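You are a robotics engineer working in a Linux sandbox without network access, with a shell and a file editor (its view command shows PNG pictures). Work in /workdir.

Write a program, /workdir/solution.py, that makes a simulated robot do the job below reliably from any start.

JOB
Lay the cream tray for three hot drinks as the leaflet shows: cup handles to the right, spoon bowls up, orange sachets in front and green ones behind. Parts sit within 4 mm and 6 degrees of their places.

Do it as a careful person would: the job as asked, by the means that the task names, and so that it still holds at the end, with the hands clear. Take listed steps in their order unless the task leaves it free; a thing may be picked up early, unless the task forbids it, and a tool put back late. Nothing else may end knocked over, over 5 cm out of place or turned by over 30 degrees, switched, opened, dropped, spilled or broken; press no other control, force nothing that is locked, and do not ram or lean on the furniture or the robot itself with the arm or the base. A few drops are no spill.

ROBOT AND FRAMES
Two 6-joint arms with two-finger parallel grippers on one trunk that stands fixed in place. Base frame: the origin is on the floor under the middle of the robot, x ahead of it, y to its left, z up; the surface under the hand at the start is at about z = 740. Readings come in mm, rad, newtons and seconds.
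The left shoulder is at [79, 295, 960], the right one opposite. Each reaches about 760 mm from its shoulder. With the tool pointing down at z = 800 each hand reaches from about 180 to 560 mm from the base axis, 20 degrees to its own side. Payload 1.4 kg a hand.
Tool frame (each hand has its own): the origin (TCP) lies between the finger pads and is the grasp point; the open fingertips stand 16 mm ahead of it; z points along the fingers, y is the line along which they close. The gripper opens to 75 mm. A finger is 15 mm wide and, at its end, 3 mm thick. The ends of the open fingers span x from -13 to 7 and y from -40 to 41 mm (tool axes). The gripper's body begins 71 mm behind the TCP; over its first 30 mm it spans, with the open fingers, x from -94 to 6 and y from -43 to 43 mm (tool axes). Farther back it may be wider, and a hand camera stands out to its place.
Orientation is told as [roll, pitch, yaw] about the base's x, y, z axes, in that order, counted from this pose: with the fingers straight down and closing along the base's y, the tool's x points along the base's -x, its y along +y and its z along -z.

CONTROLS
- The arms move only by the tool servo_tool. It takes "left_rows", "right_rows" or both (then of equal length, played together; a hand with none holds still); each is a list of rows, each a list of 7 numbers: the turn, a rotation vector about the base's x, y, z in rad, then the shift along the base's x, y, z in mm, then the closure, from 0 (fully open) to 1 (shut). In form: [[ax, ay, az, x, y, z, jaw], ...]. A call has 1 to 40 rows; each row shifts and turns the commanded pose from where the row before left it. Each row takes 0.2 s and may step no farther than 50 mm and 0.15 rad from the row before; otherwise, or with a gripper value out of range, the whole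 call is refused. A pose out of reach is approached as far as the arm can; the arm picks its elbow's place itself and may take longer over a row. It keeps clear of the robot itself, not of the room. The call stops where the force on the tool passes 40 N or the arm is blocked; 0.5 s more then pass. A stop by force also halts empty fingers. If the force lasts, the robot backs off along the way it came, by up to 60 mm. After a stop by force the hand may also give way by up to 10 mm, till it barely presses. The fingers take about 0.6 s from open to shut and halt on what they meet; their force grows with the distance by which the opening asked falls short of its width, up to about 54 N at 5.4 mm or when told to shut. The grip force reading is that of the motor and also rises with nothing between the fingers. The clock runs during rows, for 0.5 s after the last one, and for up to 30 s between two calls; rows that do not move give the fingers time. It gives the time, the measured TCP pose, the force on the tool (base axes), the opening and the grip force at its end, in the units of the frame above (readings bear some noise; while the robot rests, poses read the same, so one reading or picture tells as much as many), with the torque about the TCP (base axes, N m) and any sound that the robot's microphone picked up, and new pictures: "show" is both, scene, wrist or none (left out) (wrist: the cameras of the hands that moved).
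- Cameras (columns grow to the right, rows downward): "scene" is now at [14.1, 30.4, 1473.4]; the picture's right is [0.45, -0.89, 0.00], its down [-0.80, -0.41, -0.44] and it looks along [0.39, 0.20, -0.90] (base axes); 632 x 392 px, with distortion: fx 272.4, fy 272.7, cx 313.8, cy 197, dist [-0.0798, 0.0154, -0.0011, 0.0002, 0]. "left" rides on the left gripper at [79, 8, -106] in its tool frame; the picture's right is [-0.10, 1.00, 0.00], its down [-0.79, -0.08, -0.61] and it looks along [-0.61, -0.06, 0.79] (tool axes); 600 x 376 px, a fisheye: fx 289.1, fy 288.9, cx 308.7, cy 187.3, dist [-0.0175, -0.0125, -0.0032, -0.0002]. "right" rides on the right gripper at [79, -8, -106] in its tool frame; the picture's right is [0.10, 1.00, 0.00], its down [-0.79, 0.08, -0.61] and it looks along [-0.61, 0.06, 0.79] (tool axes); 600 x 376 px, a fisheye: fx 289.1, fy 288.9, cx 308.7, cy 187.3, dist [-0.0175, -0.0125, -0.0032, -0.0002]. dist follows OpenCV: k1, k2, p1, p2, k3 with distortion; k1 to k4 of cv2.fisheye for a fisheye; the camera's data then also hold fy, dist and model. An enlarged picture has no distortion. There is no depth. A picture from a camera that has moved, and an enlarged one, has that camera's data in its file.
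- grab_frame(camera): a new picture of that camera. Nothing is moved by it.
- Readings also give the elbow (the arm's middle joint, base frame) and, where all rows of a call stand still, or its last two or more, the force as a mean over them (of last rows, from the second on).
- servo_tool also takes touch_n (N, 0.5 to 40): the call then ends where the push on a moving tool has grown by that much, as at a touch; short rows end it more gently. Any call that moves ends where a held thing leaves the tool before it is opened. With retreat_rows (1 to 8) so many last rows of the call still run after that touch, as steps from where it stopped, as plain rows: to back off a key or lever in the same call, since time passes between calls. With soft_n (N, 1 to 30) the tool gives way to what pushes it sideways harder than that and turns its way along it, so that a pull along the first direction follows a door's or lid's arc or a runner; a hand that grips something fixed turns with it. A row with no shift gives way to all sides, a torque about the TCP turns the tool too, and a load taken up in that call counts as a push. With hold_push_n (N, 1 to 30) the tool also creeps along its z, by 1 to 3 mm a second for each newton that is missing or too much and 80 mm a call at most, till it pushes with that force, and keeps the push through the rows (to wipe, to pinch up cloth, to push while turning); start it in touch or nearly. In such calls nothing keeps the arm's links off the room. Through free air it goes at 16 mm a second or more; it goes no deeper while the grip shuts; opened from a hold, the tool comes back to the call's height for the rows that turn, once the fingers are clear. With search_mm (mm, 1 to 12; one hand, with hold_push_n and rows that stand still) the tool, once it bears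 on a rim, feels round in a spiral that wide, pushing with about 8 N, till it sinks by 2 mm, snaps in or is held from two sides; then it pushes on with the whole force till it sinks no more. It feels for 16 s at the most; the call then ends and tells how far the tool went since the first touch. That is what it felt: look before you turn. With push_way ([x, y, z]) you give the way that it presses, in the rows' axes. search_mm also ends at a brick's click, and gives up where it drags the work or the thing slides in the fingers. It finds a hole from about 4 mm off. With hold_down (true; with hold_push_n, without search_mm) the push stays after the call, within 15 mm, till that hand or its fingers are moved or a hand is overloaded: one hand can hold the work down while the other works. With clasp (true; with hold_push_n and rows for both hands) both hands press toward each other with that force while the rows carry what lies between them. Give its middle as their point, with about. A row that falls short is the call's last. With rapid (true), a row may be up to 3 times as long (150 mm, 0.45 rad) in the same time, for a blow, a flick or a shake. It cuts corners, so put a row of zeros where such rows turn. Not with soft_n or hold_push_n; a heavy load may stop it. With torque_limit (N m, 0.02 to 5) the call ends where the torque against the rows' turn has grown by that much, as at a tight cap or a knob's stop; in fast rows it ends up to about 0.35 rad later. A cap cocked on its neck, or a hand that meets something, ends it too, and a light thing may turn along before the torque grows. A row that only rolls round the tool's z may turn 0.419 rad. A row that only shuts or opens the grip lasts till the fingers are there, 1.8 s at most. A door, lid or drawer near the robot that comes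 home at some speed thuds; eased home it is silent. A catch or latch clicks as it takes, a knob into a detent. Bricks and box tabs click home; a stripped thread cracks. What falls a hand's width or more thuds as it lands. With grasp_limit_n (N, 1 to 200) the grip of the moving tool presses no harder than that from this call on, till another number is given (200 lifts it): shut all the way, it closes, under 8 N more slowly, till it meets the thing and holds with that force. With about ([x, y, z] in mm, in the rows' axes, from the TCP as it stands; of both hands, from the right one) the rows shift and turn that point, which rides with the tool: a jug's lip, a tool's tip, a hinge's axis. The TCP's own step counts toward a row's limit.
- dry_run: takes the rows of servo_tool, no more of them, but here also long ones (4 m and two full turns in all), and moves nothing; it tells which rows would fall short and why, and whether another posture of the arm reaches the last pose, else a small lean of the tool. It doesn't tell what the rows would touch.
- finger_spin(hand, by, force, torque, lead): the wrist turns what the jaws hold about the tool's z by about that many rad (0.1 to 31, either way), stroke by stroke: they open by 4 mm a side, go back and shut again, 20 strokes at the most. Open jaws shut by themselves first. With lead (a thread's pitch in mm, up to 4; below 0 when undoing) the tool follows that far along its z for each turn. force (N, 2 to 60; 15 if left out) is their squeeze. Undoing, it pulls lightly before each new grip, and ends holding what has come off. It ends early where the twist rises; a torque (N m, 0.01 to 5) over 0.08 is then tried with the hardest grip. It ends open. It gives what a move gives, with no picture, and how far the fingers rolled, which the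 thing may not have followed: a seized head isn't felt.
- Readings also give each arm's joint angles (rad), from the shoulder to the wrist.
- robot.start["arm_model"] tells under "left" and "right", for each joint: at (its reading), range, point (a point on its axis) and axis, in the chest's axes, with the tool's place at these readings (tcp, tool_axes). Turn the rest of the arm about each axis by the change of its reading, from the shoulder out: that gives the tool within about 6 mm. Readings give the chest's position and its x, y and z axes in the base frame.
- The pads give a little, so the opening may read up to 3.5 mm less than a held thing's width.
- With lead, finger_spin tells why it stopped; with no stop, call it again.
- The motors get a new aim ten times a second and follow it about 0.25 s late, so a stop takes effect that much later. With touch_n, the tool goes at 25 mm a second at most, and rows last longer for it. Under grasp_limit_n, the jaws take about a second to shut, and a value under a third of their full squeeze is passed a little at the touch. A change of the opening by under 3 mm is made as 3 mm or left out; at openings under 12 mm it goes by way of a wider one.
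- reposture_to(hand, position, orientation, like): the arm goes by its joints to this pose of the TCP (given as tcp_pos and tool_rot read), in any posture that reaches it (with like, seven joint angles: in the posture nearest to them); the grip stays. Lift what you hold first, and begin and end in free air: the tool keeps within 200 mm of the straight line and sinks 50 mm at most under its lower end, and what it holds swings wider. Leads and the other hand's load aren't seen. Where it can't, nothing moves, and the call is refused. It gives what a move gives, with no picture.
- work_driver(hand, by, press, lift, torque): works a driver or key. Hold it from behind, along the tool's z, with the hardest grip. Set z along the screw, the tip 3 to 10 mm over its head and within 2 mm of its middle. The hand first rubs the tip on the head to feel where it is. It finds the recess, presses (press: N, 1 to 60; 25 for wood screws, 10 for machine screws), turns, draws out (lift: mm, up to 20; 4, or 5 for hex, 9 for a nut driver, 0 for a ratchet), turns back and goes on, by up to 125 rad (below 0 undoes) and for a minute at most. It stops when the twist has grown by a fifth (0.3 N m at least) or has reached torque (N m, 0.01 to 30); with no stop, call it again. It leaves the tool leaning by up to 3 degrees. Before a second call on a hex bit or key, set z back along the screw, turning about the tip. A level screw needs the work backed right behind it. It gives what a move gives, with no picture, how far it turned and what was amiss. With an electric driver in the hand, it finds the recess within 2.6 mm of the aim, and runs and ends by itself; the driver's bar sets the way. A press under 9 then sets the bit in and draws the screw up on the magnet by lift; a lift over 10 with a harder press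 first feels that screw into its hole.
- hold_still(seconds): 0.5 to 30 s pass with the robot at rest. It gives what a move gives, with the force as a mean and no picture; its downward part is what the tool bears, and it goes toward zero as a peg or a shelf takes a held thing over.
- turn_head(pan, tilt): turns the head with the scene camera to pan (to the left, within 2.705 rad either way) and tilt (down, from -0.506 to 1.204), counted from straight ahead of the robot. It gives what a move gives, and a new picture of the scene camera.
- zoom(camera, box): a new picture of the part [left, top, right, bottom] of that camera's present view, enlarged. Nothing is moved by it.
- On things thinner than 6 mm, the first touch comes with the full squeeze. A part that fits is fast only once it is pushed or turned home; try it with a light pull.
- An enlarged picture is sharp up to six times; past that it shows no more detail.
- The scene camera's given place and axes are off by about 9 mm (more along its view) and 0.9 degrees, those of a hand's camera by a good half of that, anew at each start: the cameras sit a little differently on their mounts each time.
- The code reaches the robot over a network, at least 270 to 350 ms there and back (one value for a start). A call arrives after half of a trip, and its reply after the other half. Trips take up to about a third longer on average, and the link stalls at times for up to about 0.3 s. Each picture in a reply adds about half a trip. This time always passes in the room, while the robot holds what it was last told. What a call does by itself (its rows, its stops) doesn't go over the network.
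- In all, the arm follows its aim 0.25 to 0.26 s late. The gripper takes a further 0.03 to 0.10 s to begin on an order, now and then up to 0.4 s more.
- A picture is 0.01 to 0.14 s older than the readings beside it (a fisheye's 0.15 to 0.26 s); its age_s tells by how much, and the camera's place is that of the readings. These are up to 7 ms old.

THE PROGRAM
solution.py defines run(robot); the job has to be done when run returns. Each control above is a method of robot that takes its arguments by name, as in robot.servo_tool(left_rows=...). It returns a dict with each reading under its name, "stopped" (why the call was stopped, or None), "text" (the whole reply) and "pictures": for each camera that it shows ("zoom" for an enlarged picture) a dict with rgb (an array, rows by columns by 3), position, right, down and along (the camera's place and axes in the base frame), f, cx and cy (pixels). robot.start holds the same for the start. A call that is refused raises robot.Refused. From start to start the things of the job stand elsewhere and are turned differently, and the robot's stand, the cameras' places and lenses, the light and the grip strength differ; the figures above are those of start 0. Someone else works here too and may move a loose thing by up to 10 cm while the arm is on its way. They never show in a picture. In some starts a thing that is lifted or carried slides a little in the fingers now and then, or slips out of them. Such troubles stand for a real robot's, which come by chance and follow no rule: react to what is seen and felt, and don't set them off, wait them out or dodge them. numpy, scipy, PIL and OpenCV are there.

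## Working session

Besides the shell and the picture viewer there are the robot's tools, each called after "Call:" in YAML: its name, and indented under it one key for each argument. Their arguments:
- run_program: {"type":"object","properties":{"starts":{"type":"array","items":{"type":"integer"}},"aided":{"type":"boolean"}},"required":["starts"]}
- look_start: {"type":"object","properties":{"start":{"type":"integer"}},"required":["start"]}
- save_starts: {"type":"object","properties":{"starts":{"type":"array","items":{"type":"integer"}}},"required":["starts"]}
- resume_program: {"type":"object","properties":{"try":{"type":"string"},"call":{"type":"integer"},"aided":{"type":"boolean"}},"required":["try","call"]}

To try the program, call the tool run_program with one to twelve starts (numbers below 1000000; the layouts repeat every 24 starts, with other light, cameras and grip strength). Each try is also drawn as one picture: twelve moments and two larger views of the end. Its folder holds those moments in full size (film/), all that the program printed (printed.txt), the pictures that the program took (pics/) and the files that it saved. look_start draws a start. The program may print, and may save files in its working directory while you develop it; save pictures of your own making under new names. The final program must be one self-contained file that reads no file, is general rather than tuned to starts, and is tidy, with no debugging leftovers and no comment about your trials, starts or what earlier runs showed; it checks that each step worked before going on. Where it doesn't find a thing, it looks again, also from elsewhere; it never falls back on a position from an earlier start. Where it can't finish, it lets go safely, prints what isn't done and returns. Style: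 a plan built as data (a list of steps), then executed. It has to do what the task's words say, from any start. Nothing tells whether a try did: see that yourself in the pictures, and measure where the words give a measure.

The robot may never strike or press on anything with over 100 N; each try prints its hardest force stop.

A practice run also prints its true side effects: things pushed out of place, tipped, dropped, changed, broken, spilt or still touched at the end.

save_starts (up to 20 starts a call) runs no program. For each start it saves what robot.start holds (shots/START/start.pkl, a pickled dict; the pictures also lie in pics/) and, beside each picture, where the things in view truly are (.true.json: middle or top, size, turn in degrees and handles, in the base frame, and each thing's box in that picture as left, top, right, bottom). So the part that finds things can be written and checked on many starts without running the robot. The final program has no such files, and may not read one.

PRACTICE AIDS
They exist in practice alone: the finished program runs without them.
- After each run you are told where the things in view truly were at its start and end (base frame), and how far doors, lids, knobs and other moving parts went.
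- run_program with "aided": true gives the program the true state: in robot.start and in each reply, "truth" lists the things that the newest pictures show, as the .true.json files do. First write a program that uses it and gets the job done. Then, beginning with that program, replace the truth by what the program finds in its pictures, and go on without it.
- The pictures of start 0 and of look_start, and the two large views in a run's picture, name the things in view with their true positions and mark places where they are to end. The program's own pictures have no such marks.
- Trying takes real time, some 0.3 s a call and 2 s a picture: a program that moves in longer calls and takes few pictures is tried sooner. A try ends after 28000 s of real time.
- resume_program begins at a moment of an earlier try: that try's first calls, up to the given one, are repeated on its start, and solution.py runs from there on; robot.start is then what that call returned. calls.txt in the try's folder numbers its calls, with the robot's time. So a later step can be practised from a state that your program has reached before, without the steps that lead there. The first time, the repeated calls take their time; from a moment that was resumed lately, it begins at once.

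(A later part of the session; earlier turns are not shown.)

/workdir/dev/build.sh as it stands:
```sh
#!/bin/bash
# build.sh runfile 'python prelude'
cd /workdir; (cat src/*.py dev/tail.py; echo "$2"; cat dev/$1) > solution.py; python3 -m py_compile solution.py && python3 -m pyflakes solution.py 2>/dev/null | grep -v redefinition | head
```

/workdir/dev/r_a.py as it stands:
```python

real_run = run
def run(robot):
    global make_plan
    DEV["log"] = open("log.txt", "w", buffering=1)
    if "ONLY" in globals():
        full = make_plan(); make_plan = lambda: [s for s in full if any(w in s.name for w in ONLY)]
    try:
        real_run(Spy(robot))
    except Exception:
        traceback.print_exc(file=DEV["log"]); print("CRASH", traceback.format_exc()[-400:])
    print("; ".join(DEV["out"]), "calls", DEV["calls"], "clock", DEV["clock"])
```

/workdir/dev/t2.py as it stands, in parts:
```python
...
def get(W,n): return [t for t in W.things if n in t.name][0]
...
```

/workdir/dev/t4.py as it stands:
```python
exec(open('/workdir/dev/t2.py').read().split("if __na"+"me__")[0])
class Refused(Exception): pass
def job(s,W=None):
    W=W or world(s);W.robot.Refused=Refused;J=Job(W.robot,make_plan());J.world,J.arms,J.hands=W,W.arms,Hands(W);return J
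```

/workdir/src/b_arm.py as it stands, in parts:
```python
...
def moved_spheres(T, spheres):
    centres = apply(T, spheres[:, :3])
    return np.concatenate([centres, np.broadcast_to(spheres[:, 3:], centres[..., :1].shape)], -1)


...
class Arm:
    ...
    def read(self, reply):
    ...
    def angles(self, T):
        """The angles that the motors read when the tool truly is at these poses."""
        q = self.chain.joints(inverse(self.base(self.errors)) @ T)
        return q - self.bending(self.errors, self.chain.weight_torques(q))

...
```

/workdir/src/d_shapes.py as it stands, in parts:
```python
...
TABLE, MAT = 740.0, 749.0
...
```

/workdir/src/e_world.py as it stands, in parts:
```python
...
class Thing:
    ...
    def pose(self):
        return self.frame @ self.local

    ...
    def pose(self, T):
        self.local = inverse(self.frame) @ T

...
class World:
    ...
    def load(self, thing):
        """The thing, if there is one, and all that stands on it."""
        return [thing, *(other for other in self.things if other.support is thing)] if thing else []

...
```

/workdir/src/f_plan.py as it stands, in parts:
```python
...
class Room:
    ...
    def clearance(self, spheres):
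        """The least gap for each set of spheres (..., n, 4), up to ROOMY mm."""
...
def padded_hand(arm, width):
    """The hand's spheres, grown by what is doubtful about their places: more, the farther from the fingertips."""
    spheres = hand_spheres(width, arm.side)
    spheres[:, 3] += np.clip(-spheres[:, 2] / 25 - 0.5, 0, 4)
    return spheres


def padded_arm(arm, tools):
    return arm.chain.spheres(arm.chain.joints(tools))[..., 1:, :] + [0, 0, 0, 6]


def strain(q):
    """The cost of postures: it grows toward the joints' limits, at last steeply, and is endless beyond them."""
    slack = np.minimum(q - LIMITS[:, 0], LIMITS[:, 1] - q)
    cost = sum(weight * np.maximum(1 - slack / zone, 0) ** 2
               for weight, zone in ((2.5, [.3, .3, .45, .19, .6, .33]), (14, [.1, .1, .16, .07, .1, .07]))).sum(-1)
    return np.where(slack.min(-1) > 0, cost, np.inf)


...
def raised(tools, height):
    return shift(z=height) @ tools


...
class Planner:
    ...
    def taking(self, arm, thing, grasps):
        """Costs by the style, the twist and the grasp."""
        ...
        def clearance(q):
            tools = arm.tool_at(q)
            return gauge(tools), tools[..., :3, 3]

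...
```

```bash
cd /workdir; cat > dev/t23.py <<'E'
exec(open('/workdir/dev/t4.py').read())
J=job(22,load('031_start118/end.pkl',22));W=J.world;P=J.hands.planner;a=W.arms[1]
t=get(W,'yellow jar');print(t.pose[:3,3],get(W,'box').pose[:3,3]);G=t.shape.grasps
print(P.taking(a,t,G).min())
tools=t.pose@G
s=np.maximum(strain(a.angles(tools)),strain(a.angles(raised(tools,38))))
room=P.room([t],TABLE);g=room.clearance(moved_spheres(tools,padded_hand(a,18)));g2=room.clearance(padded_arm(a,tools))
for i in np.argsort(s)[:12]: print(i,round(s[i],1),round(np.degrees(np.arccos(-tools[i,2,2]))),g[i].round(1),g2[i].round(1),a.angles(tools[i]))
E
python3 dev/t23.py; (TRUE=1 python3 dev/smoke.py 22 46 & TRUE=1 python3 dev/smoke.py 70 94; wait) 2>&1 | cut -c1-300
```

```text
[ 701.16 -127.07  739.75] [ 528.8  -181.81  748.39]
6.01154340337252
560 0.0 60 -34.4 20.0 [ 0.23  1.16  1.11 -0.17  1.29 -0.13]
559 0.0 60 -35.4 20.0 [ 0.29  1.17  1.1  -0.18  1.57  0.03]
283 0.0 60 -33.3 20.0 [ 0.21  1.17  1.1  -0.18  1.5  -0.01]
282 0.0 60 -35.4 20.0 [ 0.27  1.16  1.12 -0.17  1.78  0.16]
281 0.0 60 -35.4 20.0 [ 0.33  1.2   1.01 -0.03  2.05  0.34]
561 0.0 60 -13.2 20.0 [ 0.18  1.21  1.01 -0.03  1.02 -0.32]
558 0.0 60 -29.3 20.0 [ 0.35  1.23  0.97 -0.08  1.84  0.2 ]
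284 0.0 60 -10.2 20.0 [ 0.16  1.23  0.97 -0.08  1.23 -0.17]
258 0.7 50 -9.1 20.0 [0.26 1.25 0.81 0.23 1.74 0.19]
536 0.7 50 -9.1 20.0 [ 0.25  1.25  0.81  0.23  1.33 -0.16]
535 0.9 50 -9.1 20.0 [0.29 1.26 0.78 0.22 1.57 0.04]
259 0.9 50 -9.1 20.0 [ 0.21  1.27  0.78  0.23  1.5  -0.02]
22 22 [470 133] 879 [0.63 1.36] gsac11l psac11l osac14l gsac10l psac22r> psac10l osac20r> osac10l sspo22rH rel sspo23rH
70 22 [470 133] 879 [0.67 1.34] gsac11l psac11l osac16l gsac9l psac22r> psac10l osac21r> osac10l rel sspo22rH
46 22 [470 133] 804 [0.67 1.45] gsac10l psac17l osac12l gsac9l psac20l rel osac20r> sspo26rH rel sspo25rH
94 22 [470 133] 880 [0.64 1.41] gsac11l psac11l osac14l gsac10l psac22r> psac10l osac20r> osac10l sspo22rH rel sspo24rH
```

```bash
cd /workdir; dev/build.sh r_a.py ''
```

```text
(no output)
```

Call:
run_program:
  starts: [103,104,109,118,110,121,124,127,128,133,136,139]
  aided: true

```text
start 103: the program ran to its end; ended at 729 s after 393 calls; force stops 0; side effects: none; picture: runs/032_start103/film.png
truly, at the start (base frame, mm): cream guest tray middle [416.0, 301.0, 768.0], turned -91.0 degrees; red saucer middle [379.0, 788.0, 755.0], turned -156.0 degrees; red cup middle [359.0, 37.0, 775.0], turned 59.0 degrees; green saucer middle [484.0, 590.0, 759.0], turned -91.0 degrees; green cup middle [259.0, -86.0, 775.0], turned -16.0 degrees; blue saucer middle [264.0, 587.0, 759.0], turned -91.0 degrees; blue cup middle [260.0, 32.0, 775.0], turned 9.0 degrees; small mesh holder middle [550.0, 744.0, 785.0], turned -39.0 degrees; little spoon middle [435.0, -131.0, 814.0], turned -91.0 degrees; little spoon middle [477.0, -132.0, 814.0], turned -91.0 degrees; little spoon middle [519.0, -132.0, 814.0], turned -91.0 degrees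; green sachet middle [491.0, -47.0, 794.0], turned -91.0 degrees; green sachet middle [464.0, 23.0, 794.0], turned -91.0 degrees; purple sachet middle [518.0, 23.0, 794.0], turned -91.0 degrees; purple sachet middle [464.0, -47.0, 794.0], turned -91.0 degrees; orange sachet middle [518.0, -47.0, 794.0], turned -91.0 degrees
truly, at the end (base frame, mm): cream guest tray middle [416.0, 301.0, 768.0], turned -91.0 degrees; red saucer middle [379.0, 788.0, 755.0], turned -156.0 degrees; red cup middle [359.0, 37.0, 775.0], turned 59.0 degrees; green saucer middle [484.0, 590.0, 759.0], turned -91.0 degrees; green cup middle [259.0, -86.0, 775.0], turned -16.0 degrees; blue saucer middle [264.0, 587.0, 759.0], turned -91.0 degrees; blue cup middle [260.0, 32.0, 775.0], turned 9.0 degrees; small mesh holder middle [550.0, 744.0, 785.0], turned -39.0 degrees; little spoon middle [435.0, -131.0, 814.0], turned -91.0 degrees; little spoon middle [477.0, -132.0, 814.0], turned -91.0 degrees; little spoon middle [519.0, -132.0, 814.0], turned -91.0 degrees; green sachet middle [515.0, 355.0, 795.0], turned -91.0 degrees; green sachet middle [514.0, 286.0, 795.0], turned -91.0 degrees; purple sachet middle [489.0, 356.0, 795.0], turned -91.0 degrees; purple sachet middle [487.0, 287.0, 795.0], turned -91.0 degrees; orange sachet middle [460.0, 286.0, 795.0], turned -91.0 degrees
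Not done: orange sachet on the tray
Not done: holder on the tray
Not done: spoon on the holder
Not done: spoon on the holder
Not done: spoon on the holder
Not done: white jar on the tray
Not done: yellow jar on the tray
Not done: white lid on the white jar
Not done: yellow lid on the yellow jar
Not done: blue saucer on the tray
Not done: green saucer on the tray
Not done: red saucer on the tray
Not done: red cup on the red saucer
Not done: green cup on the green saucer
Not done: blue cup on the blue saucer
<FOUND yellow lid False>; gsac 0.5/0.4; psac 0.6/0.6; <the orange sachet slipped from the left hand>; <FOUND orange sachet False>; osac 0.4/1.1; <FOUND orange sachet False>; gsac 0.5/0.5; <FOUND orange sachet False>; psac 0.4/0.8; <FOUND orange sachet False>; <the orange sachet cannot be found>; <FOUND orange sachet False>; <the orange sachet cannot be found>; <FOUND orange sachet False>; <the orange sachet cannot be found>; <FOUND orange sachet False> calls 393 clock 718.9

start 104: the program ran to its end; ended at 2545 s after 1386 calls; force stops 0; side effects: dt honey lid on the floor; picture: runs/032_start104/film.png
truly, at the start (base frame, mm): cream guest tray middle [412.0, 152.0, 768.0], turned -90.0 degrees; red saucer middle [366.0, 695.0, 750.0], turned -51.0 degrees; red cup middle [359.0, -113.0, 775.0], turned 60.0 degrees; green saucer middle [453.0, 488.0, 759.0], turned 173.0 degrees; green cup middle [284.0, -245.0, 775.0], turned 50.0 degrees; blue saucer middle [257.0, 437.0, 759.0], turned -90.0 degrees; blue cup middle [260.0, -118.0, 775.0], turned 10.0 degrees; small mesh holder middle [651.0, 488.0, 776.0], turned 13.0 degrees; little spoon middle [437.0, -280.0, 814.0], turned -90.0 degrees; little spoon middle [479.0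, -280.0, 814.0], turned -90.0 degrees; little spoon middle [521.0, -280.0, 814.0], turned -90.0 degrees; green sachet middle [491.0, -195.0, 794.0], turned -90.0 degrees; green sachet middle [464.0, -125.0, 794.0], turned -90.0 degrees; purple sachet middle [518.0, -125.0, 794.0], turned -90.0 degrees; purple sachet middle [464.0, -195.0, 794.0], turned -90.0 degrees; orange sachet middle [518.0, -195.0, 794.0], turned -90.0 degrees
truly, at the end (base frame, mm): cream guest tray middle [412.0, 152.0, 768.0], turned -90.0 degrees; red saucer middle [366.0, 695.0, 750.0], turned -51.0 degrees; red cup middle [359.0, -113.0, 775.0], turned 60.0 degrees; green saucer middle [453.0, 488.0, 759.0], turned 173.0 degrees; green cup middle [284.0, -245.0, 775.0], turned 50.0 degrees; blue saucer middle [257.0, 437.0, 759.0], turned -90.0 degrees; blue cup middle [260.0, -118.0, 775.0], turned 10.0 degrees; small mesh holder middle [484.0, 299.0, 789.0], turned 27.0 degrees; little spoon middle [503.0, 300.0, 818.0], turned -90.0 degrees; little spoon middle [475.0, 317.0, 818.0], turned 25.0 degrees; little spoon middle [473.0, 282.0, 818.0], turned 149.0 degrees; green sachet middle [512.0, 208.0, 795.0], turned -90.0 degrees; green sachet middle [512.0, 138.0, 795.0], turned -90.0 degrees; purple sachet middle [484.0, 137.0, 795.0], turned -90.0 degrees; purple sachet middle [485.0, 210.0, 795.0], turned -90.0 degrees; orange sachet middle [458.0, 209.0, 795.0], turned -90.0 degrees
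Not done: yellow lid on the yellow jar
Not done: blue saucer on the tray
Not done: green saucer on the tray
Not done: red saucer on the tray
Not done: red cup on the red saucer
Not done: green cup on the green saucer
Not done: blue cup on the blue saucer
gsac 0.4/0.6; psac 0.6/1.4; osac 0.4/1.0; gsac 0.6/0.5; gsac 0.5/0.6; psac 1.6/1.6; osac 1.3/1.6; osac 0.9/1.3; <the holder slipped from the left hand>; <FOUND holder True>; hhol 0.3/0.3; sspo 3.1/3.0; sspo 3.7/3.4; sspo 0.8/1.8; sspo 0.7/1.2; sspo 1.8/1.5; sspo 1.7/1.4; wjar 1.2/0.0; yjar 1.1/0.0; wlid 1.0/0.0; <the left hand did not get the yellow lid>; <the yellow lid is not where it should be>; <the left hand did not get the yellow lid>; <the yellow lid is not where it should be>; <the yellow lid is not where it should be>; <the yellow lid is not where it should be>; <the left hand did not get the yellow lid>; <the yellow lid is not where it should be>; <the yellow lid is not where it should be> calls 1386 clock 2544.1

start 109: the program ran to its end; ended at 3644 s after 2081 calls; force stops 0; side effects: none; picture: runs/032_start109/film.png
truly, at the start (base frame, mm): cream guest tray middle [470.0, 120.0, 768.0], turned -90.0 degrees; red saucer middle [410.0, 515.0, 759.0], turned -90.0 degrees; red cup middle [416.0, -145.0, 775.0], turned 60.0 degrees; green saucer middle [715.0, 418.0, 750.0], turned 171.0 degrees; green cup middle [316.0, -268.0, 775.0], turned -15.0 degrees; blue saucer middle [315.0, 405.0, 759.0], turned -90.0 degrees; blue cup middle [317.0, -150.0, 775.0], turned 10.0 degrees; small mesh holder middle [533.0, 592.0, 783.0], turned 5.0 degrees; little spoon middle [493.0, -312.0, 814.0], turned -90.0 degrees; little spoon middle [535.0, -312.0, 814.0], turned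 -90.0 degrees; little spoon middle [577.0, -312.0, 814.0], turned -90.0 degrees; green sachet middle [548.0, -227.0, 794.0], turned -90.0 degrees; green sachet middle [521.0, -157.0, 794.0], turned -90.0 degrees; purple sachet middle [575.0, -157.0, 794.0], turned -90.0 degrees; purple sachet middle [521.0, -227.0, 794.0], turned -90.0 degrees; orange sachet middle [575.0, -227.0, 794.0], turned -90.0 degrees
truly, at the end (base frame, mm): cream guest tray middle [469.0, 120.0, 768.0], turned -90.0 degrees; red saucer middle [406.0, 248.0, 763.0], turned -118.0 degrees; red cup middle [407.0, 236.0, 784.0], turned -90.0 degrees; green saucer middle [407.0, 120.0, 763.0], turned 127.0 degrees; green cup middle [406.0, 109.0, 784.0], turned -92.0 degrees; blue saucer middle [407.0, -8.0, 763.0], turned -91.0 degrees; blue cup middle [405.0, -21.0, 784.0], turned -88.0 degrees; small mesh holder middle [539.0, 268.0, 789.0], turned -90.0 degrees; little spoon middle [555.0, 268.0, 818.0], turned -90.0 degrees; little spoon middle [530.0, 252.0, 818.0], turned 146.0 degrees; little spoon middle [529.0, 285.0, 818.0], turned 22.0 degrees; green sachet middle [568.0, 178.0, 795.0], turned -90.0 degrees; green sachet middle [568.0, 106.0, 795.0], turned -90.0 degrees; purple sachet middle [541.0, 177.0, 795.0], turned -90.0 degrees; purple sachet middle [541.0, 104.0, 795.0], turned -90.0 degrees; orange sachet middle [514.0, 105.0, 795.0], turned -91.0 degrees
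gsac 2.7/3.3; psac 2.4/2.7; osac 0.8/0.9; gsac 1.2/1.1; gsac 3.3/4.0; gsac 3.6/4.2; psac 0.7/1.1; psac 3.1/3.5; psac 2.7/2.9; osac 0.8/0.8; osac 0.2/1.0; hhol 1.0/0.7; sspo 4.5/4.5; sspo 4.0/4.3; sspo 3.9/4.2; sspo 3.4/3.8; sspo 0.8/1.0; sspo 1.9/3.2; sspo 2.3/2.4; sspo 3.7/4.3; wjar 0.3/0.0; yjar 1.3/0.0; wlid 0.8/0.0; ylid 1.7/0.0; bsau 1.0/0.0; gsau 0.7/0.0; rsau 0.5/0.0; sspo 1.8/1.5; sspo 4.1/4.1; sspo 3.6/3.2; rcup 0.9/0.3; gcup 1.1/0.9; bcup 1.6/2.9 calls 2081 clock 3635.0

start 118: the program ran to its end; ended at 2608 s after 1422 calls; force stops 0; side effects: none; picture: runs/032_start118/film.png
truly, at the start (base frame, mm): cream guest tray middle [470.0, 133.0, 768.0], turned -90.0 degrees; red saucer middle [380.0, 605.0, 757.0], turned -128.0 degrees; red cup middle [415.0, -132.0, 775.0], turned 60.0 degrees; green saucer middle [536.0, 423.0, 759.0], turned -90.0 degrees; green cup middle [315.0, -255.0, 775.0], turned -15.0 degrees; blue saucer middle [374.0, 422.0, 759.0], turned -122.0 degrees; blue cup middle [316.0, -136.0, 775.0], turned 10.0 degrees; small mesh holder middle [625.0, 537.0, 783.0], turned 69.0 degrees; little spoon middle [492.0, -299.0, 814.0], turned -90.0 degrees; little spoon middle [534.0, -299.0, 814.0], turned -90.0 degrees; little spoon middle [576.0, -299.0, 814.0], turned -90.0 degrees; green sachet middle [547.0, -214.0, 794.0], turned -90.0 degrees; green sachet middle [520.0, -144.0, 794.0], turned -90.0 degrees; purple sachet middle [574.0, -144.0, 794.0], turned -90.0 degrees; purple sachet middle [520.0, -214.0, 794.0], turned -90.0 degrees; orange sachet middle [574.0, -214.0, 794.0], turned -90.0 degrees
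truly, at the end (base frame, mm): cream guest tray middle [470.0, 133.0, 768.0], turned -90.0 degrees; red saucer middle [408.0, 261.0, 763.0], turned 173.0 degrees; red cup middle [408.0, 250.0, 784.0], turned -92.0 degrees; green saucer middle [408.0, 133.0, 763.0], turned -151.0 degrees; green cup middle [409.0, 123.0, 784.0], turned -90.0 degrees; blue saucer middle [408.0, 5.0, 763.0], turned -135.0 degrees; blue cup middle [406.0, -6.0, 784.0], turned -90.0 degrees; small mesh holder middle [541.0, 281.0, 789.0], turned 33.0 degrees; little spoon middle [531.0, 265.0, 818.0], turned 150.0 degrees; little spoon middle [561.0, 282.0, 818.0], turned -90.0 degrees; little spoon middle [531.0, 298.0, 818.0], turned 32.0 degrees; green sachet middle [569.0, 189.0, 795.0], turned -90.0 degrees; green sachet middle [568.0, 119.0, 795.0], turned -90.0 degrees; purple sachet middle [542.0, 188.0, 795.0], turned -90.0 degrees; purple sachet middle [542.0, 119.0, 795.0], turned -90.0 degrees; orange sachet middle [515.0, 189.0, 795.0], turned -90.0 degrees
gsac 0.3/0.2; psac 0.1/0.5; osac 0.2/0.6; gsac 0.4/0.8; gsac 0.4/0.1; psac 0.8/1.0; osac 0.8/0.9; osac 0.1/0.8; hhol 0.8/0.5; sspo 2.0/2.4; sspo 0.8/0.6; sspo 0.1/1.9; sspo 1.8/1.7; sspo 0.7/0.5; wjar 0.8/0.0; yjar 1.0/0.0; wlid 1.3/0.0; ylid 0.7/0.0; bsau 0.1/0.0; gsau 1.0/0.0; rsau 0.7/0.0; rcup 0.8/1.7; gcup 1.6/0.6; bcup 1.6/1.2 calls 1422 clock 2598.4

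start 110: the program ran to its end; ended at 2917 s after 1516 calls; force stops 0; side effects: none; picture: runs/032_start110/film.png
truly, at the start (base frame, mm): cream guest tray middle [470.0, 141.0, 768.0], turned -90.0 degrees; red saucer middle [414.0, 591.0, 759.0], turned -174.0 degrees; red cup middle [415.0, -124.0, 775.0], turned 60.0 degrees; green saucer middle [535.0, 431.0, 759.0], turned -90.0 degrees; green cup middle [316.0, -247.0, 775.0], turned -15.0 degrees; blue saucer middle [315.0, 426.0, 759.0], turned -90.0 degrees; blue cup middle [316.0, -129.0, 775.0], turned 10.0 degrees; small mesh holder middle [664.0, 544.0, 776.0], turned 55.0 degrees; little spoon middle [493.0, -291.0, 814.0], turned -90.0 degrees; little spoon middle [535.0, -291.0, 814.0], turned -90.0 degrees; little spoon middle [577.0, -291.0, 814.0], turned -90.0 degrees; green sachet middle [547.0, -206.0, 794.0], turned -90.0 degrees; green sachet middle [520.0, -136.0, 794.0], turned -90.0 degrees; purple sachet middle [574.0, -136.0, 794.0], turned -90.0 degrees; purple sachet middle [520.0, -206.0, 794.0], turned -90.0 degrees; orange sachet middle [574.0, -206.0, 794.0], turned -90.0 degrees
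truly, at the end (base frame, mm): cream guest tray middle [470.0, 141.0, 768.0], turned -90.0 degrees; red saucer middle [407.0, 269.0, 763.0], turned 156.0 degrees; red cup middle [408.0, 258.0, 784.0], turned -90.0 degrees; green saucer middle [407.0, 141.0, 763.0], turned -165.0 degrees; green cup middle [406.0, 128.0, 784.0], turned -89.0 degrees; blue saucer middle [408.0, 13.0, 763.0], turned -91.0 degrees; blue cup middle [406.0, 2.0, 784.0], turned -90.0 degrees; small mesh holder middle [540.0, 289.0, 789.0], turned 30.0 degrees; little spoon middle [530.0, 273.0, 818.0], turned 149.0 degrees; little spoon middle [531.0, 306.0, 818.0], turned 29.0 degrees; little spoon middle [562.0, 289.0, 818.0], turned -93.0 degrees; green sachet middle [569.0, 196.0, 795.0], turned -90.0 degrees; green sachet middle [568.0, 128.0, 795.0], turned -90.0 degrees; purple sachet middle [541.0, 195.0, 795.0], turned -90.0 degrees; purple sachet middle [542.0, 127.0, 795.0], turned -90.0 degrees; orange sachet middle [514.0, 196.0, 795.0], turned -90.0 degrees
gsac 0.7/0.5; psac 0.6/0.7; psac 0.4/0.7; osac 0.6/0.9; gsac 0.6/0.7; gsac 0.7/0.7; psac 0.8/0.9; psac 0.9/0.6; osac 0.8/0.9; osac 0.7/1.0; hhol 0.7/0.7; sspo 1.0/0.8; sspo 1.1/1.1; sspo 2.2/2.8; sspo 2.1/1.7; wjar 0.8/0.0; yjar 0.9/0.0; wlid 0.5/0.0; ylid 0.8/0.0; bsau 1.0/0.0; gsau 0.6/0.0; rsau 0.8/0.0; rcup 1.0/0.3; <the green cup is not where it should be>; <MOVED green cup >; <FOUND green cup True>; gcup 1.0/1.5; bcup 1.0/0.8 calls 1516 clock 2906.0

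start 121: the program ran to its end; ended at 2938 s after 1584 calls; force stops 0; side effects: none; picture: runs/032_start121/film.png
truly, at the start (base frame, mm): cream guest tray middle [466.0, 186.0, 768.0], turned -90.0 degrees; red saucer middle [413.0, 623.0, 759.0], turned 99.0 degrees; red cup middle [412.0, -79.0, 775.0], turned 60.0 degrees; green saucer middle [531.0, 476.0, 759.0], turned -90.0 degrees; green cup middle [313.0, -202.0, 775.0], turned -15.0 degrees; blue saucer middle [277.0, 480.0, 759.0], turned -3.0 degrees; blue cup middle [313.0, -84.0, 775.0], turned 10.0 degrees; small mesh holder middle [703.0, 494.0, 776.0], turned 71.0 degrees; little spoon middle [490.0, -246.0, 814.0], turned -90.0 degrees; little spoon middle [532.0, -246.0, 814.0], turned -90.0 degrees; little spoon middle [574.0, -246.0, 814.0], turned -90.0 degrees; green sachet middle [544.0, -161.0, 794.0], turned -90.0 degrees; green sachet middle [517.0, -91.0, 794.0], turned -90.0 degrees; purple sachet middle [571.0, -91.0, 794.0], turned -90.0 degrees; purple sachet middle [517.0, -161.0, 794.0], turned -90.0 degrees; orange sachet middle [571.0, -161.0, 794.0], turned -90.0 degrees
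truly, at the end (base frame, mm): cream guest tray middle [466.0, 186.0, 768.0], turned -90.0 degrees; red saucer middle [404.0, 314.0, 763.0], turned 68.0 degrees; red cup middle [404.0, 301.0, 784.0], turned -90.0 degrees; green saucer middle [404.0, 186.0, 763.0], turned -136.0 degrees; green cup middle [403.0, 176.0, 784.0], turned -90.0 degrees; blue saucer middle [404.0, 58.0, 763.0], turned -19.0 degrees; blue cup middle [406.0, 48.0, 784.0], turned -90.0 degrees; small mesh holder middle [540.0, 336.0, 789.0], turned 27.0 degrees; little spoon middle [529.0, 318.0, 818.0], turned 149.0 degrees; little spoon middle [560.0, 335.0, 818.0], turned -93.0 degrees; little spoon middle [530.0, 353.0, 818.0], turned 28.0 degrees; green sachet middle [563.0, 242.0, 795.0], turned -90.0 degrees; green sachet middle [565.0, 172.0, 795.0], turned -90.0 degrees; purple sachet middle [536.0, 242.0, 795.0], turned -90.0 degrees; purple sachet middle [538.0, 172.0, 795.0], turned -90.0 degrees; orange sachet middle [509.0, 241.0, 795.0], turned -90.0 degrees
gsac 0.2/0.3; psac 0.1/0.6; osac 0.7/1.0; gsac 0.2/0.7; gsac 2.9/3.5; psac 1.1/1.1; psac 2.6/3.0; osac 0.2/1.0; osac 2.4/2.6; hhol 1.1/0.3; sspo 0.1/0.7; sspo 1.8/2.9; sspo 1.4/2.0; sspo 0.2/1.4; sspo 1.4/0.9; sspo 0.8/1.9; wjar 1.1/0.0; yjar 0.7/0.0; wlid 0.3/0.0; <the yellow lid is not where it should be>; <MOVED yellow lid >; <FOUND yellow lid True>; ylid 1.1/0.0; bsau 0.8/0.0; gsau 0.3/0.0; rsau 1.3/0.0; rcup 0.7/0.0; gcup 2.2/0.3; bcup 2.1/0.1 calls 1584 clock 2927.6

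start 124: the program ran to its end; ended at 3961 s after 2254 calls; force stops 0; side effects: none; picture: runs/032_start124/film.png
truly, at the start (base frame, mm): cream guest tray middle [470.0, 170.0, 768.0], turned -90.0 degrees; red saucer middle [479.0, 497.0, 759.0], turned 33.0 degrees; red cup middle [416.0, -95.0, 775.0], turned 60.0 degrees; green saucer middle [650.0, 670.0, 750.0], turned -131.0 degrees; green cup middle [341.0, -207.0, 775.0], turned 0.0 degrees; blue saucer middle [300.0, 469.0, 759.0], turned -69.0 degrees; blue cup middle [317.0, -100.0, 775.0], turned 10.0 degrees; small mesh holder middle [712.0, 491.0, 776.0], turned -28.0 degrees; little spoon middle [494.0, -262.0, 814.0], turned -90.0 degrees; little spoon middle [536.0, -262.0, 814.0], turned -90.0 degrees; little spoon middle [578.0, -262.0, 814.0], turned -90.0 degrees; green sachet middle [548.0, -177.0, 794.0], turned -90.0 degrees; green sachet middle [521.0, -107.0, 794.0], turned -90.0 degrees; purple sachet middle [575.0, -107.0, 794.0], turned -90.0 degrees; purple sachet middle [521.0, -177.0, 794.0], turned -90.0 degrees; orange sachet middle [575.0, -177.0, 794.0], turned -90.0 degrees
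truly, at the end (base frame, mm): cream guest tray middle [470.0, 170.0, 768.0], turned -90.0 degrees; red saucer middle [408.0, 298.0, 763.0], turned 34.0 degrees; red cup middle [409.0, 286.0, 784.0], turned -89.0 degrees; green saucer middle [408.0, 170.0, 763.0], turned 169.0 degrees; green cup middle [408.0, 159.0, 784.0], turned -88.0 degrees; blue saucer middle [408.0, 42.0, 763.0], turned -97.0 degrees; blue cup middle [409.0, 31.0, 784.0], turned -91.0 degrees; small mesh holder middle [544.0, 320.0, 789.0], turned -91.0 degrees; little spoon middle [567.0, 320.0, 818.0], turned -83.0 degrees; little spoon middle [534.0, 303.0, 818.0], turned 150.0 degrees; little spoon middle [535.0, 338.0, 818.0], turned 27.0 degrees; green sachet middle [569.0, 225.0, 795.0], turned -90.0 degrees; green sachet middle [569.0, 156.0, 795.0], turned -90.0 degrees; purple sachet middle [541.0, 225.0, 795.0], turned -90.0 degrees; purple sachet middle [541.0, 155.0, 795.0], turned -90.0 degrees; orange sachet middle [515.0, 226.0, 795.0], turned -90.0 degrees
Not done: spoon on the holder
gsac 0.4/0.5; psac 0.4/0.5; osac 0.3/0.6; gsac 0.6/0.5; gsac 2.6/3.1; psac 0.5/0.4; psac 0.5/0.8; osac 0.4/0.7; osac 0.7/1.0; hhol 0.7/1.4; sspo 0.9/2.4; sspo 1.1/1.0; sspo 0.4/0.2; sspo 2.3/2.7; sspo 0.8/0.8; sspo 1.5/1.6; sspo 1.0/0.9; sspo 2.4/2.2; sspo 1.0/1.3; sspo 0.6/0.8; sspo 0.5/1.4; sspo 1.5/2.7; sspo 0.2/1.1; wjar 1.4/0.0; yjar 1.5/0.0; wlid 1.6/0.0; ylid 0.2/0.0; bsau 0.6/0.0; gsau 0.5/0.0; rsau 0.9/0.0; sspo 0.3/2.3; rcup 1.0/0.4; gcup 0.9/0.9; bcup 1.2/1.6; sspo 0.2/1.3; <there is no way to bring the spoon to its place>; <there is no way to bring the spoon to its place>; sspo 1.6/1.4 calls 2254 clock 3951.2

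start 127: the program ran to its end; ended at 1986 s after 1065 calls; force stops 0; side effects: none; picture: runs/032_start127/film.png
truly, at the start (base frame, mm): cream guest tray middle [416.0, 301.0, 768.0], turned -91.0 degrees; red saucer middle [379.0, 788.0, 755.0], turned -156.0 degrees; red cup middle [359.0, 37.0, 775.0], turned 59.0 degrees; green saucer middle [484.0, 590.0, 759.0], turned -91.0 degrees; green cup middle [259.0, -86.0, 775.0], turned -16.0 degrees; blue saucer middle [264.0, 587.0, 759.0], turned -91.0 degrees; blue cup middle [260.0, 32.0, 775.0], turned 9.0 degrees; small mesh holder middle [550.0, 744.0, 785.0], turned -39.0 degrees; little spoon middle [435.0, -131.0, 814.0], turned -91.0 degrees; little spoon middle [477.0, -132.0, 814.0], turned -91.0 degrees; little spoon middle [519.0, -132.0, 814.0], turned -91.0 degrees; green sachet middle [491.0, -47.0, 794.0], turned -91.0 degrees; green sachet middle [464.0, 23.0, 794.0], turned -91.0 degrees; purple sachet middle [518.0, 23.0, 794.0], turned -91.0 degrees; purple sachet middle [464.0, -47.0, 794.0], turned -91.0 degrees; orange sachet middle [518.0, -47.0, 794.0], turned -91.0 degrees
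truly, at the end (base frame, mm): cream guest tray middle [416.0, 301.0, 768.0], turned -91.0 degrees; red saucer middle [379.0, 788.0, 755.0], turned -156.0 degrees; red cup middle [359.0, 37.0, 775.0], turned 59.0 degrees; green saucer middle [484.0, 590.0, 759.0], turned -91.0 degrees; green cup middle [259.0, -86.0, 775.0], turned -16.0 degrees; blue saucer middle [264.0, 587.0, 759.0], turned -91.0 degrees; blue cup middle [260.0, 32.0, 775.0], turned 9.0 degrees; small mesh holder middle [490.0, 449.0, 789.0], turned -89.0 degrees; little spoon middle [509.0, 449.0, 818.0], turned -91.0 degrees; little spoon middle [480.0, 432.0, 818.0], turned 150.0 degrees; little spoon middle [479.0, 467.0, 818.0], turned 29.0 degrees; green sachet middle [516.0, 355.0, 795.0], turned -91.0 degrees; green sachet middle [514.0, 286.0, 795.0], turned -91.0 degrees; purple sachet middle [489.0, 356.0, 795.0], turned -90.0 degrees; purple sachet middle [488.0, 287.0, 795.0], turned -91.0 degrees; orange sachet middle [461.0, 356.0, 795.0], turned -91.0 degrees
Not done: yellow lid on the yellow jar
Not done: blue saucer on the tray
Not done: green saucer on the tray
Not done: red saucer on the tray
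Not done: red cup on the red saucer
Not done: green cup on the green saucer
Not done: blue cup on the blue saucer
<FOUND yellow lid False>; gsac 0.3/0.3; <MOVED yellow lid >; <FOUND yellow lid False>; <FOUND yellow lid False>; psac 0.6/0.6; osac 0.1/0.7; gsac 0.4/0.6; psac 0.4/0.8; osac 1.0/1.1; osac 0.2/0.6; hhol 0.9/0.1; sspo 1.2/2.9; sspo 4.1/3.8; sspo 0.7/2.5; sspo 0.9/1.0; sspo 0.8/1.6; sspo 0.3/0.3; wjar 0.4/0.0; yjar 1.3/0.0; wlid 0.6/0.0; <there is no way to bring the yellow lid to its place>; <there is no way to bring the yellow lid to its place>; <there is no way to bring the yellow lid to its place> calls 1065 clock 1985.2

start 128: the program ran to its end; ended at 2603 s after 1416 calls; force stops 0; side effects: none; picture: runs/032_start128/film.png
truly, at the start (base frame, mm): cream guest tray middle [412.0, 152.0, 768.0], turned -90.0 degrees; red saucer middle [366.0, 695.0, 750.0], turned -51.0 degrees; red cup middle [359.0, -113.0, 775.0], turned 60.0 degrees; green saucer middle [453.0, 488.0, 759.0], turned 173.0 degrees; green cup middle [284.0, -245.0, 775.0], turned 50.0 degrees; blue saucer middle [257.0, 437.0, 759.0], turned -90.0 degrees; blue cup middle [260.0, -118.0, 775.0], turned 10.0 degrees; small mesh holder middle [651.0, 488.0, 776.0], turned 13.0 degrees; little spoon middle [437.0, -280.0, 814.0], turned -90.0 degrees; little spoon middle [479.0, -280.0, 814.0], turned -90.0 degrees; little spoon middle [521.0, -280.0, 814.0], turned -90.0 degrees; green sachet middle [491.0, -195.0, 794.0], turned -90.0 degrees; green sachet middle [464.0, -125.0, 794.0], turned -90.0 degrees; purple sachet middle [518.0, -125.0, 794.0], turned -90.0 degrees; purple sachet middle [464.0, -195.0, 794.0], turned -90.0 degrees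; orange sachet middle [518.0, -195.0, 794.0], turned -90.0 degrees
truly, at the end (base frame, mm): cream guest tray middle [412.0, 152.0, 768.0], turned -90.0 degrees; red saucer middle [350.0, 279.0, 763.0], turned -171.0 degrees; red cup middle [350.0, 266.0, 784.0], turned -90.0 degrees; green saucer middle [350.0, 151.0, 763.0], turned 100.0 degrees; green cup middle [348.0, 140.0, 784.0], turned -90.0 degrees; blue saucer middle [351.0, 23.0, 763.0], turned -119.0 degrees; blue cup middle [353.0, 13.0, 784.0], turned -90.0 degrees; small mesh holder middle [483.0, 302.0, 789.0], turned 33.0 degrees; little spoon middle [505.0, 303.0, 818.0], turned -82.0 degrees; little spoon middle [474.0, 284.0, 818.0], turned 153.0 degrees; little spoon middle [472.0, 318.0, 818.0], turned 32.0 degrees; green sachet middle [511.0, 208.0, 795.0], turned -90.0 degrees; green sachet middle [511.0, 138.0, 795.0], turned -90.0 degrees; purple sachet middle [484.0, 138.0, 795.0], turned -90.0 degrees; purple sachet middle [484.0, 208.0, 795.0], turned -90.0 degrees; orange sachet middle [457.0, 207.0, 795.0], turned -90.0 degrees
gsac 0.3/0.3; psac 0.2/0.6; osac 0.3/0.9; gsac 0.9/2.1; gsac 0.0/0.6; psac 0.2/1.1; osac 1.1/1.8; osac 0.2/0.6; hhol 0.7/0.0; sspo 2.3/2.0; sspo 2.1/1.9; sspo 1.0/0.8; sspo 0.5/3.4; wjar 1.2/0.0; <the yellow jar slipped from the right hand>; <FOUND yellow jar True>; yjar 0.9/0.0; wlid 1.2/0.0; ylid 1.0/0.0; bsau 1.0/0.0; gsau 0.9/0.0; rsau 0.9/0.0; rcup 1.7/0.4; gcup 1.4/4.2; bcup 1.8/0.2 calls 1416 clock 2593.7

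start 133: the program ran to its end; ended at 3644 s after 2096 calls; force stops 0; side effects: none; picture: runs/032_start133/film.png
truly, at the start (base frame, mm): cream guest tray middle [470.0, 120.0, 768.0], turned -90.0 degrees; red saucer middle [410.0, 515.0, 759.0], turned -90.0 degrees; red cup middle [416.0, -145.0, 775.0], turned 60.0 degrees; green saucer middle [715.0, 418.0, 750.0], turned 171.0 degrees; green cup middle [316.0, -268.0, 775.0], turned -15.0 degrees; blue saucer middle [315.0, 405.0, 759.0], turned -90.0 degrees; blue cup middle [317.0, -150.0, 775.0], turned 10.0 degrees; small mesh holder middle [533.0, 592.0, 783.0], turned 5.0 degrees; little spoon middle [493.0, -312.0, 814.0], turned -90.0 degrees; little spoon middle [535.0, -312.0, 814.0], turned -90.0 degrees; little spoon middle [577.0, -312.0, 814.0], turned -90.0 degrees; green sachet middle [548.0, -227.0, 794.0], turned -90.0 degrees; green sachet middle [521.0, -157.0, 794.0], turned -90.0 degrees; purple sachet middle [575.0, -157.0, 794.0], turned -90.0 degrees; purple sachet middle [521.0, -227.0, 794.0], turned -90.0 degrees; orange sachet middle [575.0, -227.0, 794.0], turned -90.0 degrees
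truly, at the end (base frame, mm): cream guest tray middle [469.0, 120.0, 768.0], turned -90.0 degrees; red saucer middle [407.0, 248.0, 763.0], turned -120.0 degrees; red cup middle [406.0, 237.0, 784.0], turned -89.0 degrees; green saucer middle [407.0, 120.0, 763.0], turned 129.0 degrees; green cup middle [407.0, 109.0, 784.0], turned -88.0 degrees; blue saucer middle [407.0, -8.0, 763.0], turned -91.0 degrees; blue cup middle [407.0, -19.0, 784.0], turned -88.0 degrees; small mesh holder middle [539.0, 270.0, 789.0], turned -90.0 degrees; little spoon middle [555.0, 270.0, 818.0], turned -91.0 degrees; little spoon middle [530.0, 252.0, 818.0], turned 149.0 degrees; little spoon middle [530.0, 287.0, 818.0], turned 24.0 degrees; green sachet middle [568.0, 176.0, 795.0], turned -90.0 degrees; green sachet middle [567.0, 107.0, 795.0], turned -90.0 degrees; purple sachet middle [541.0, 176.0, 795.0], turned -90.0 degrees; purple sachet middle [541.0, 105.0, 795.0], turned -90.0 degrees; orange sachet middle [514.0, 106.0, 795.0], turned -90.0 degrees
Not done: spoon on the holder
gsac 0.4/0.6; psac 1.5/1.5; osac 2.4/2.6; gsac 0.8/0.9; gsac 3.2/3.8; gsac 3.1/3.8; psac 0.8/1.4; psac 0.2/0.6; osac 0.5/0.7; osac 0.8/1.2; hhol 0.9/0.6; sspo 4.2/4.4; sspo 3.5/3.6; sspo 1.9/1.8; sspo 3.5/3.2; sspo 1.5/1.4; sspo 1.1/0.9; wjar 0.8/0.0; yjar 1.3/0.0; wlid 0.6/0.0; ylid 0.8/0.0; bsau 1.1/0.0; gsau 0.3/0.0; rsau 0.7/0.0; rcup 0.9/0.1; gcup 0.9/1.0; bcup 1.0/2.4; sspo 4.0/4.8; sspo 3.9/4.5; sspo 4.5/4.3; sspo 1.9/2.0; sspo 2.3/2.2; sspo 2.1/2.2; sspo 0.4/2.9 calls 2096 clock 3635.3

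start 136: the program ran to its end; ended at 2546 s after 1364 calls; force stops 0; side effects: none; picture: runs/032_start136/film.png
truly, at the start (base frame, mm): cream guest tray middle [418.0, 208.0, 768.0], turned -90.0 degrees; red saucer middle [364.0, 655.0, 759.0], turned 178.0 degrees; red cup middle [365.0, -57.0, 775.0], turned 60.0 degrees; green saucer middle [469.0, 487.0, 759.0], turned 88.0 degrees; green cup middle [266.0, -181.0, 775.0], turned -15.0 degrees; blue saucer middle [282.0, 497.0, 759.0], turned 109.0 degrees; blue cup middle [266.0, -62.0, 775.0], turned 10.0 degrees; small mesh holder middle [583.0, 608.0, 781.0], turned 97.0 degrees; little spoon middle [443.0, -224.0, 814.0], turned -90.0 degrees; little spoon middle [485.0, -224.0, 814.0], turned -90.0 degrees; little spoon middle [527.0, -224.0, 814.0], turned -90.0 degrees; green sachet middle [497.0, -139.0, 794.0], turned -90.0 degrees; green sachet middle [470.0, -69.0, 794.0], turned -90.0 degrees; purple sachet middle [524.0, -69.0, 794.0], turned -90.0 degrees; purple sachet middle [470.0, -139.0, 794.0], turned -90.0 degrees; orange sachet middle [524.0, -139.0, 794.0], turned -90.0 degrees
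truly, at the end (base frame, mm): cream guest tray middle [418.0, 208.0, 768.0], turned -90.0 degrees; red saucer middle [356.0, 335.0, 763.0], turned 88.0 degrees; red cup middle [356.0, 322.0, 784.0], turned -90.0 degrees; green saucer middle [357.0, 208.0, 763.0], turned 14.0 degrees; green cup middle [355.0, 196.0, 784.0], turned -89.0 degrees; blue saucer middle [357.0, 80.0, 763.0], turned 51.0 degrees; blue cup middle [359.0, 67.0, 784.0], turned -88.0 degrees; small mesh holder middle [491.0, 356.0, 789.0], turned 25.0 degrees; little spoon middle [510.0, 353.0, 818.0], turned -95.0 degrees; little spoon middle [478.0, 341.0, 818.0], turned 145.0 degrees; little spoon middle [481.0, 373.0, 818.0], turned 28.0 degrees; green sachet middle [517.0, 264.0, 795.0], turned -90.0 degrees; green sachet middle [517.0, 194.0, 795.0], turned -90.0 degrees; purple sachet middle [490.0, 264.0, 795.0], turned -89.0 degrees; purple sachet middle [490.0, 194.0, 795.0], turned -90.0 degrees; orange sachet middle [463.0, 264.0, 795.0], turned -90.0 degrees
gsac 0.1/0.3; psac 0.1/0.7; osac 0.1/0.8; gsac 0.2/0.2; psac 0.4/0.7; osac 0.7/0.6; osac 0.2/0.9; hhol 0.5/1.4; hhol 1.0/1.3; sspo 1.8/1.6; sspo 2.2/3.1; sspo 1.7/1.4; wjar 1.0/0.0; yjar 0.7/0.0; wlid 0.4/0.0; ylid 1.0/0.0; <the blue saucer is not where it should be>; <MOVED blue saucer >; <FOUND blue saucer True>; bsau 0.3/0.0; gsau 0.4/0.0; rsau 1.2/0.0; rcup 1.1/0.4; gcup 1.9/0.8; gcup 1.2/3.2; gcup 1.6/0.5; bcup 1.9/1.6 calls 1364 clock 2535.6

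start 139: the program ran to its end; ended at 3153 s after 1706 calls; force stops 0; side effects: none; picture: runs/032_start139/film.png
truly, at the start (base frame, mm): cream guest tray middle [469.0, 240.0, 768.0], turned -89.0 degrees; red saucer middle [480.0, 780.0, 750.0], turned -91.0 degrees; red cup middle [417.0, -25.0, 775.0], turned 61.0 degrees; green saucer middle [502.0, 512.0, 759.0], turned 92.0 degrees; green cup middle [319.0, -149.0, 775.0], turned -14.0 degrees; blue saucer middle [311.0, 524.0, 759.0], turned -89.0 degrees; blue cup middle [318.0, -31.0, 775.0], turned 11.0 degrees; small mesh holder middle [700.0, 599.0, 776.0], turned -66.0 degrees; little spoon middle [496.0, -191.0, 814.0], turned -89.0 degrees; little spoon middle [538.0, -191.0, 814.0], turned -89.0 degrees; little spoon middle [580.0, -191.0, 814.0], turned -89.0 degrees; green sachet middle [550.0, -106.0, 794.0], turned -89.0 degrees; green sachet middle [522.0, -36.0, 794.0], turned -89.0 degrees; purple sachet middle [576.0, -36.0, 794.0], turned -89.0 degrees; purple sachet middle [523.0, -106.0, 794.0], turned -89.0 degrees; orange sachet middle [577.0, -106.0, 794.0], turned -89.0 degrees
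truly, at the end (base frame, mm): cream guest tray middle [468.0, 240.0, 768.0], turned -89.0 degrees; red saucer middle [405.0, 368.0, 763.0], turned -163.0 degrees; red cup middle [406.0, 355.0, 784.0], turned -90.0 degrees; green saucer middle [406.0, 240.0, 763.0], turned 19.0 degrees; green cup middle [406.0, 229.0, 784.0], turned -89.0 degrees; blue saucer middle [408.0, 112.0, 763.0], turned -132.0 degrees; blue cup middle [407.0, 101.0, 784.0], turned -87.0 degrees; small mesh holder middle [539.0, 390.0, 789.0], turned -95.0 degrees; little spoon middle [556.0, 389.0, 818.0], turned -92.0 degrees; little spoon middle [529.0, 374.0, 818.0], turned 148.0 degrees; little spoon middle [530.0, 408.0, 818.0], turned 26.0 degrees; green sachet middle [564.0, 297.0, 795.0], turned -89.0 degrees; green sachet middle [565.0, 227.0, 795.0], turned -89.0 degrees; purple sachet middle [540.0, 297.0, 795.0], turned -90.0 degrees; purple sachet middle [538.0, 227.0, 795.0], turned -89.0 degrees; orange sachet middle [512.0, 296.0, 795.0], turned -90.0 degrees
gsac 3.1/3.8; psac 2.9/3.3; osac 2.9/3.2; osac 3.0/3.5; gsac 0.8/0.7; gsac 2.8/3.5; psac 0.8/0.8; psac 2.4/2.9; osac 0.8/0.8; osac 0.3/0.6; hhol 0.5/0.8; sspo 1.1/2.7; sspo 1.5/1.6; sspo 1.0/1.7; sspo 2.8/3.1; sspo 0.5/2.0; sspo 0.7/0.7; sspo 0.9/1.3; wjar 0.5/0.0; yjar 1.1/0.0; wlid 0.3/0.0; ylid 0.7/0.0; bsau 0.2/0.0; gsau 0.4/0.0; rsau 0.1/0.0; rcup 1.2/0.3; gcup 0.7/0.3; bcup 1.5/2.6 calls 1706 clock 3142.3
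```

```bash
cd /workdir; grep -n -B28 -A14 "slipped" runs/032_start103/log.txt | cut -c1-220 | head -80; grep -i "yellow lid" runs/032_start103/log.txt | head -30 | cut -c1-200
```

```text
49-L021 c131 cam[-0.0 0.1 -0.1 0.0 0.0 0.0] psac 0.00/0 [-0.0 -0.0 -0.0 -0.0 -0.0 -0.0] bbox 1.00/61 [0.0 -0.1 0.1 0.0 0.0 -0.0] tray 0.00/0
50-  at [ 0.2 -0.0 -0.2 -0.1 -0.0 -0.1] [ 1.4 -0.6  1.0]
51-  width 5.4
52-L022! c139 cam[0.5 -0.1 0.1 -0.0 -0.0 0.1] psac 0.00/0 [0.0 0.0 0.0 0.0 0.0 0.0] tray 0.00/0
53-  put cost 0.58 [0.6 inf inf]
54-L023 c142 cam[-0.1 -0.2 0.2 0.1 -0.0 -0.0] psac 0.95/65 [-1.1 0.0 -0.5 -0.0 -0.4 -0.1] tray 0.96/863
55-  lower 92 [ 2.0  1.7  1.3 -0.1 -0.7 -0.5] [ 1.8 -0.2 -0.2]
56-L024 c148 cam[-0.2 0.4 -0.1 0.1 -0.1 -0.1] psac 0.99/69 [-0.0 0.0 -0.2 -0.0 0.3 -0.0] tray 0.95/840
57-  lower 40.4 [ 1.2 -0.3 -0.1  0.0 -0.4  0.2] [-2.6 -0.1 -0.9]
58-  at rim [-1.5  0.0  0.1 -0.1 -0.1  0.3]
59-L025 c162 cam[-0.0 0.3 0.3 0.0 -0.0 0.0] psac 0.00/0 [-0.0 -0.0 -0.0 -0.0 -0.0 -0.0] tray 0.90/351
60-  lower 0 [ 0.9  0.1 -0.1 -0.1 -0.3  0.3] [-3.0 -0.4  4.1]
61-  released 24.0
62-L026 c171 cam[-0.0 0.3 -0.2 0.1 -0.0 -0.0] psac 0.96/53 [-0.4 0.3 -0.0 -0.5 0.4 0.3] tray 0.96/896
63-placed purple sachet 0.6/0.6 mine 72.2 -13.4 45.6 -0.0 0.6 TRUE 71.2 -12.8 46.0 0.0 0.0
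64-measure L027 purple sachet 0.96/53 #0 0.96 mine 71.9 -13.4 45.6 0.3 0.8 TRUE 71.2 -12.8 46.0 0.0 0.0
65-doubts
66-===== orange sachet 1 call 175 clock 344.1 cpu 49
67-route orange sachet 2.9 left True False
68-L028 c178 cam[-1.1 0.0 0.2 0.0 0.0 -0.1] osac 0.94/51 [-0.2 -0.0 -0.0 0.0 0.2 0.0] bbox 0.96/241 [0.6 0.3 -0.2 -0.0 0.0 0.1] tray 0.94/183
69-L029 c180 cam[-0.1 -0.1 0.1 0.0 -0.0 -0.0] osac 0.00/0 [0.0 0.0 0.0 0.0 0.0 0.0] bbox 0.94/117 [0.4 0.2 -0.1 -0.0 0.0 0.0] tray 1.00/30
70-  approach [ 2.1 -0.4 -1.0 -0.5 -0.5  0.0]
71-L030 c188 cam[0.2 0.4 -0.2 0.0 -0.0 -0.0] osac 0.00/0 [-0.0 -0.0 -0.0 -0.0 -0.0 -0.0] bbox 0.92/83 [-0.0 -0.2 0.1 0.0 0.0 -0.0] tray 0.98/44
72-  at [-1.4  1.0 -0.1 -0.2 -0.1  0.3] [ 1.0 -0.4 -0.5]
73-  width 6.0
74-L031! c200 cam[0.5 0.3 0.1 0.0 -0.1 0.0] osac 0.00/0 [-0.0 -0.0 -0.0 -0.0 -0.0 -0.0] tray 1.00/33
75-  put cost 0.48 [0.5 inf inf]
76-  SOUND 201 heard: thud
77:TROUBLE Trouble('the orange sachet slipped from the left hand') call 201 carry_out:2364 put:2091 travel:1921 swing:357 follow:351 play_rows:329 check_grip:315
78-doubts
79-  sought at orange sachet [449.6 285.9 753.6] 0.37
80-  sought at orange sachet [450.2 355.9 753.6] 0.35
81-FOUND orange sachet False [    0.0     0.0 -3000.0] 0.0 [449.6 278.9 867.6]
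82-===== orange sachet 2 call 214 clock 416.8 cpu 53
83-route orange sachet 7.0 left True False
84-L032 c217 cam[-1.2 0.3 0.0 0.0 0.1 0.0] osac 1.00/28 [0.0 0.0 0.0 0.0 0.0 -0.0] bbox 1.00/212 [0.3 -0.0 -0.1 -0.0 0.0 0.1] tray 0.89/124
85-L033 c219 cam[-0.0 0.2 -0.1 0.0 -0.0 0.0] osac 0.00/0 [-0.0 -0.0 -0.0 -0.0 0.0 -0.0] bbox 0.99/92 [0.1 -0.2 0.1 -0.0 0.0 -0.0] tray 0.00/0
86-  approach [ 2.0 -2.9 -0.4 -0.5 -0.6 -0.0]
87-L034 c227 cam[0.3 0.1 0.4 -0.0 -0.0 0.0] osac 0.00/0 [-0.0 -0.0 -0.0 -0.0 0.0 -0.0] bbox 0.95/108 [-0.2 -0.1 -0.1 0.0 -0.0 -0.1] tray 0.00/0
88-  at [-0.1 -0.2  0.6 -0.5 -0.5  0.1] [ 0.0 -1.0 -0.2]
89-  width 5.3
90-L035! c236 cam[0.3 0.2 -0.1 0.0 -0.0 0.1] osac 0.00/0 [-0.0 -0.0 -0.0 -0.0 -0.0 -0.0] tray 0.00/0
91-  put cost 2.46 [2.5 inf inf]
  sought at yellow lid [342.4 300.6 753.6] 0.08
FOUND yellow lid False [    0.0     0.0 -3000.0] 0.0 [404.1 300.1 749.0]
```

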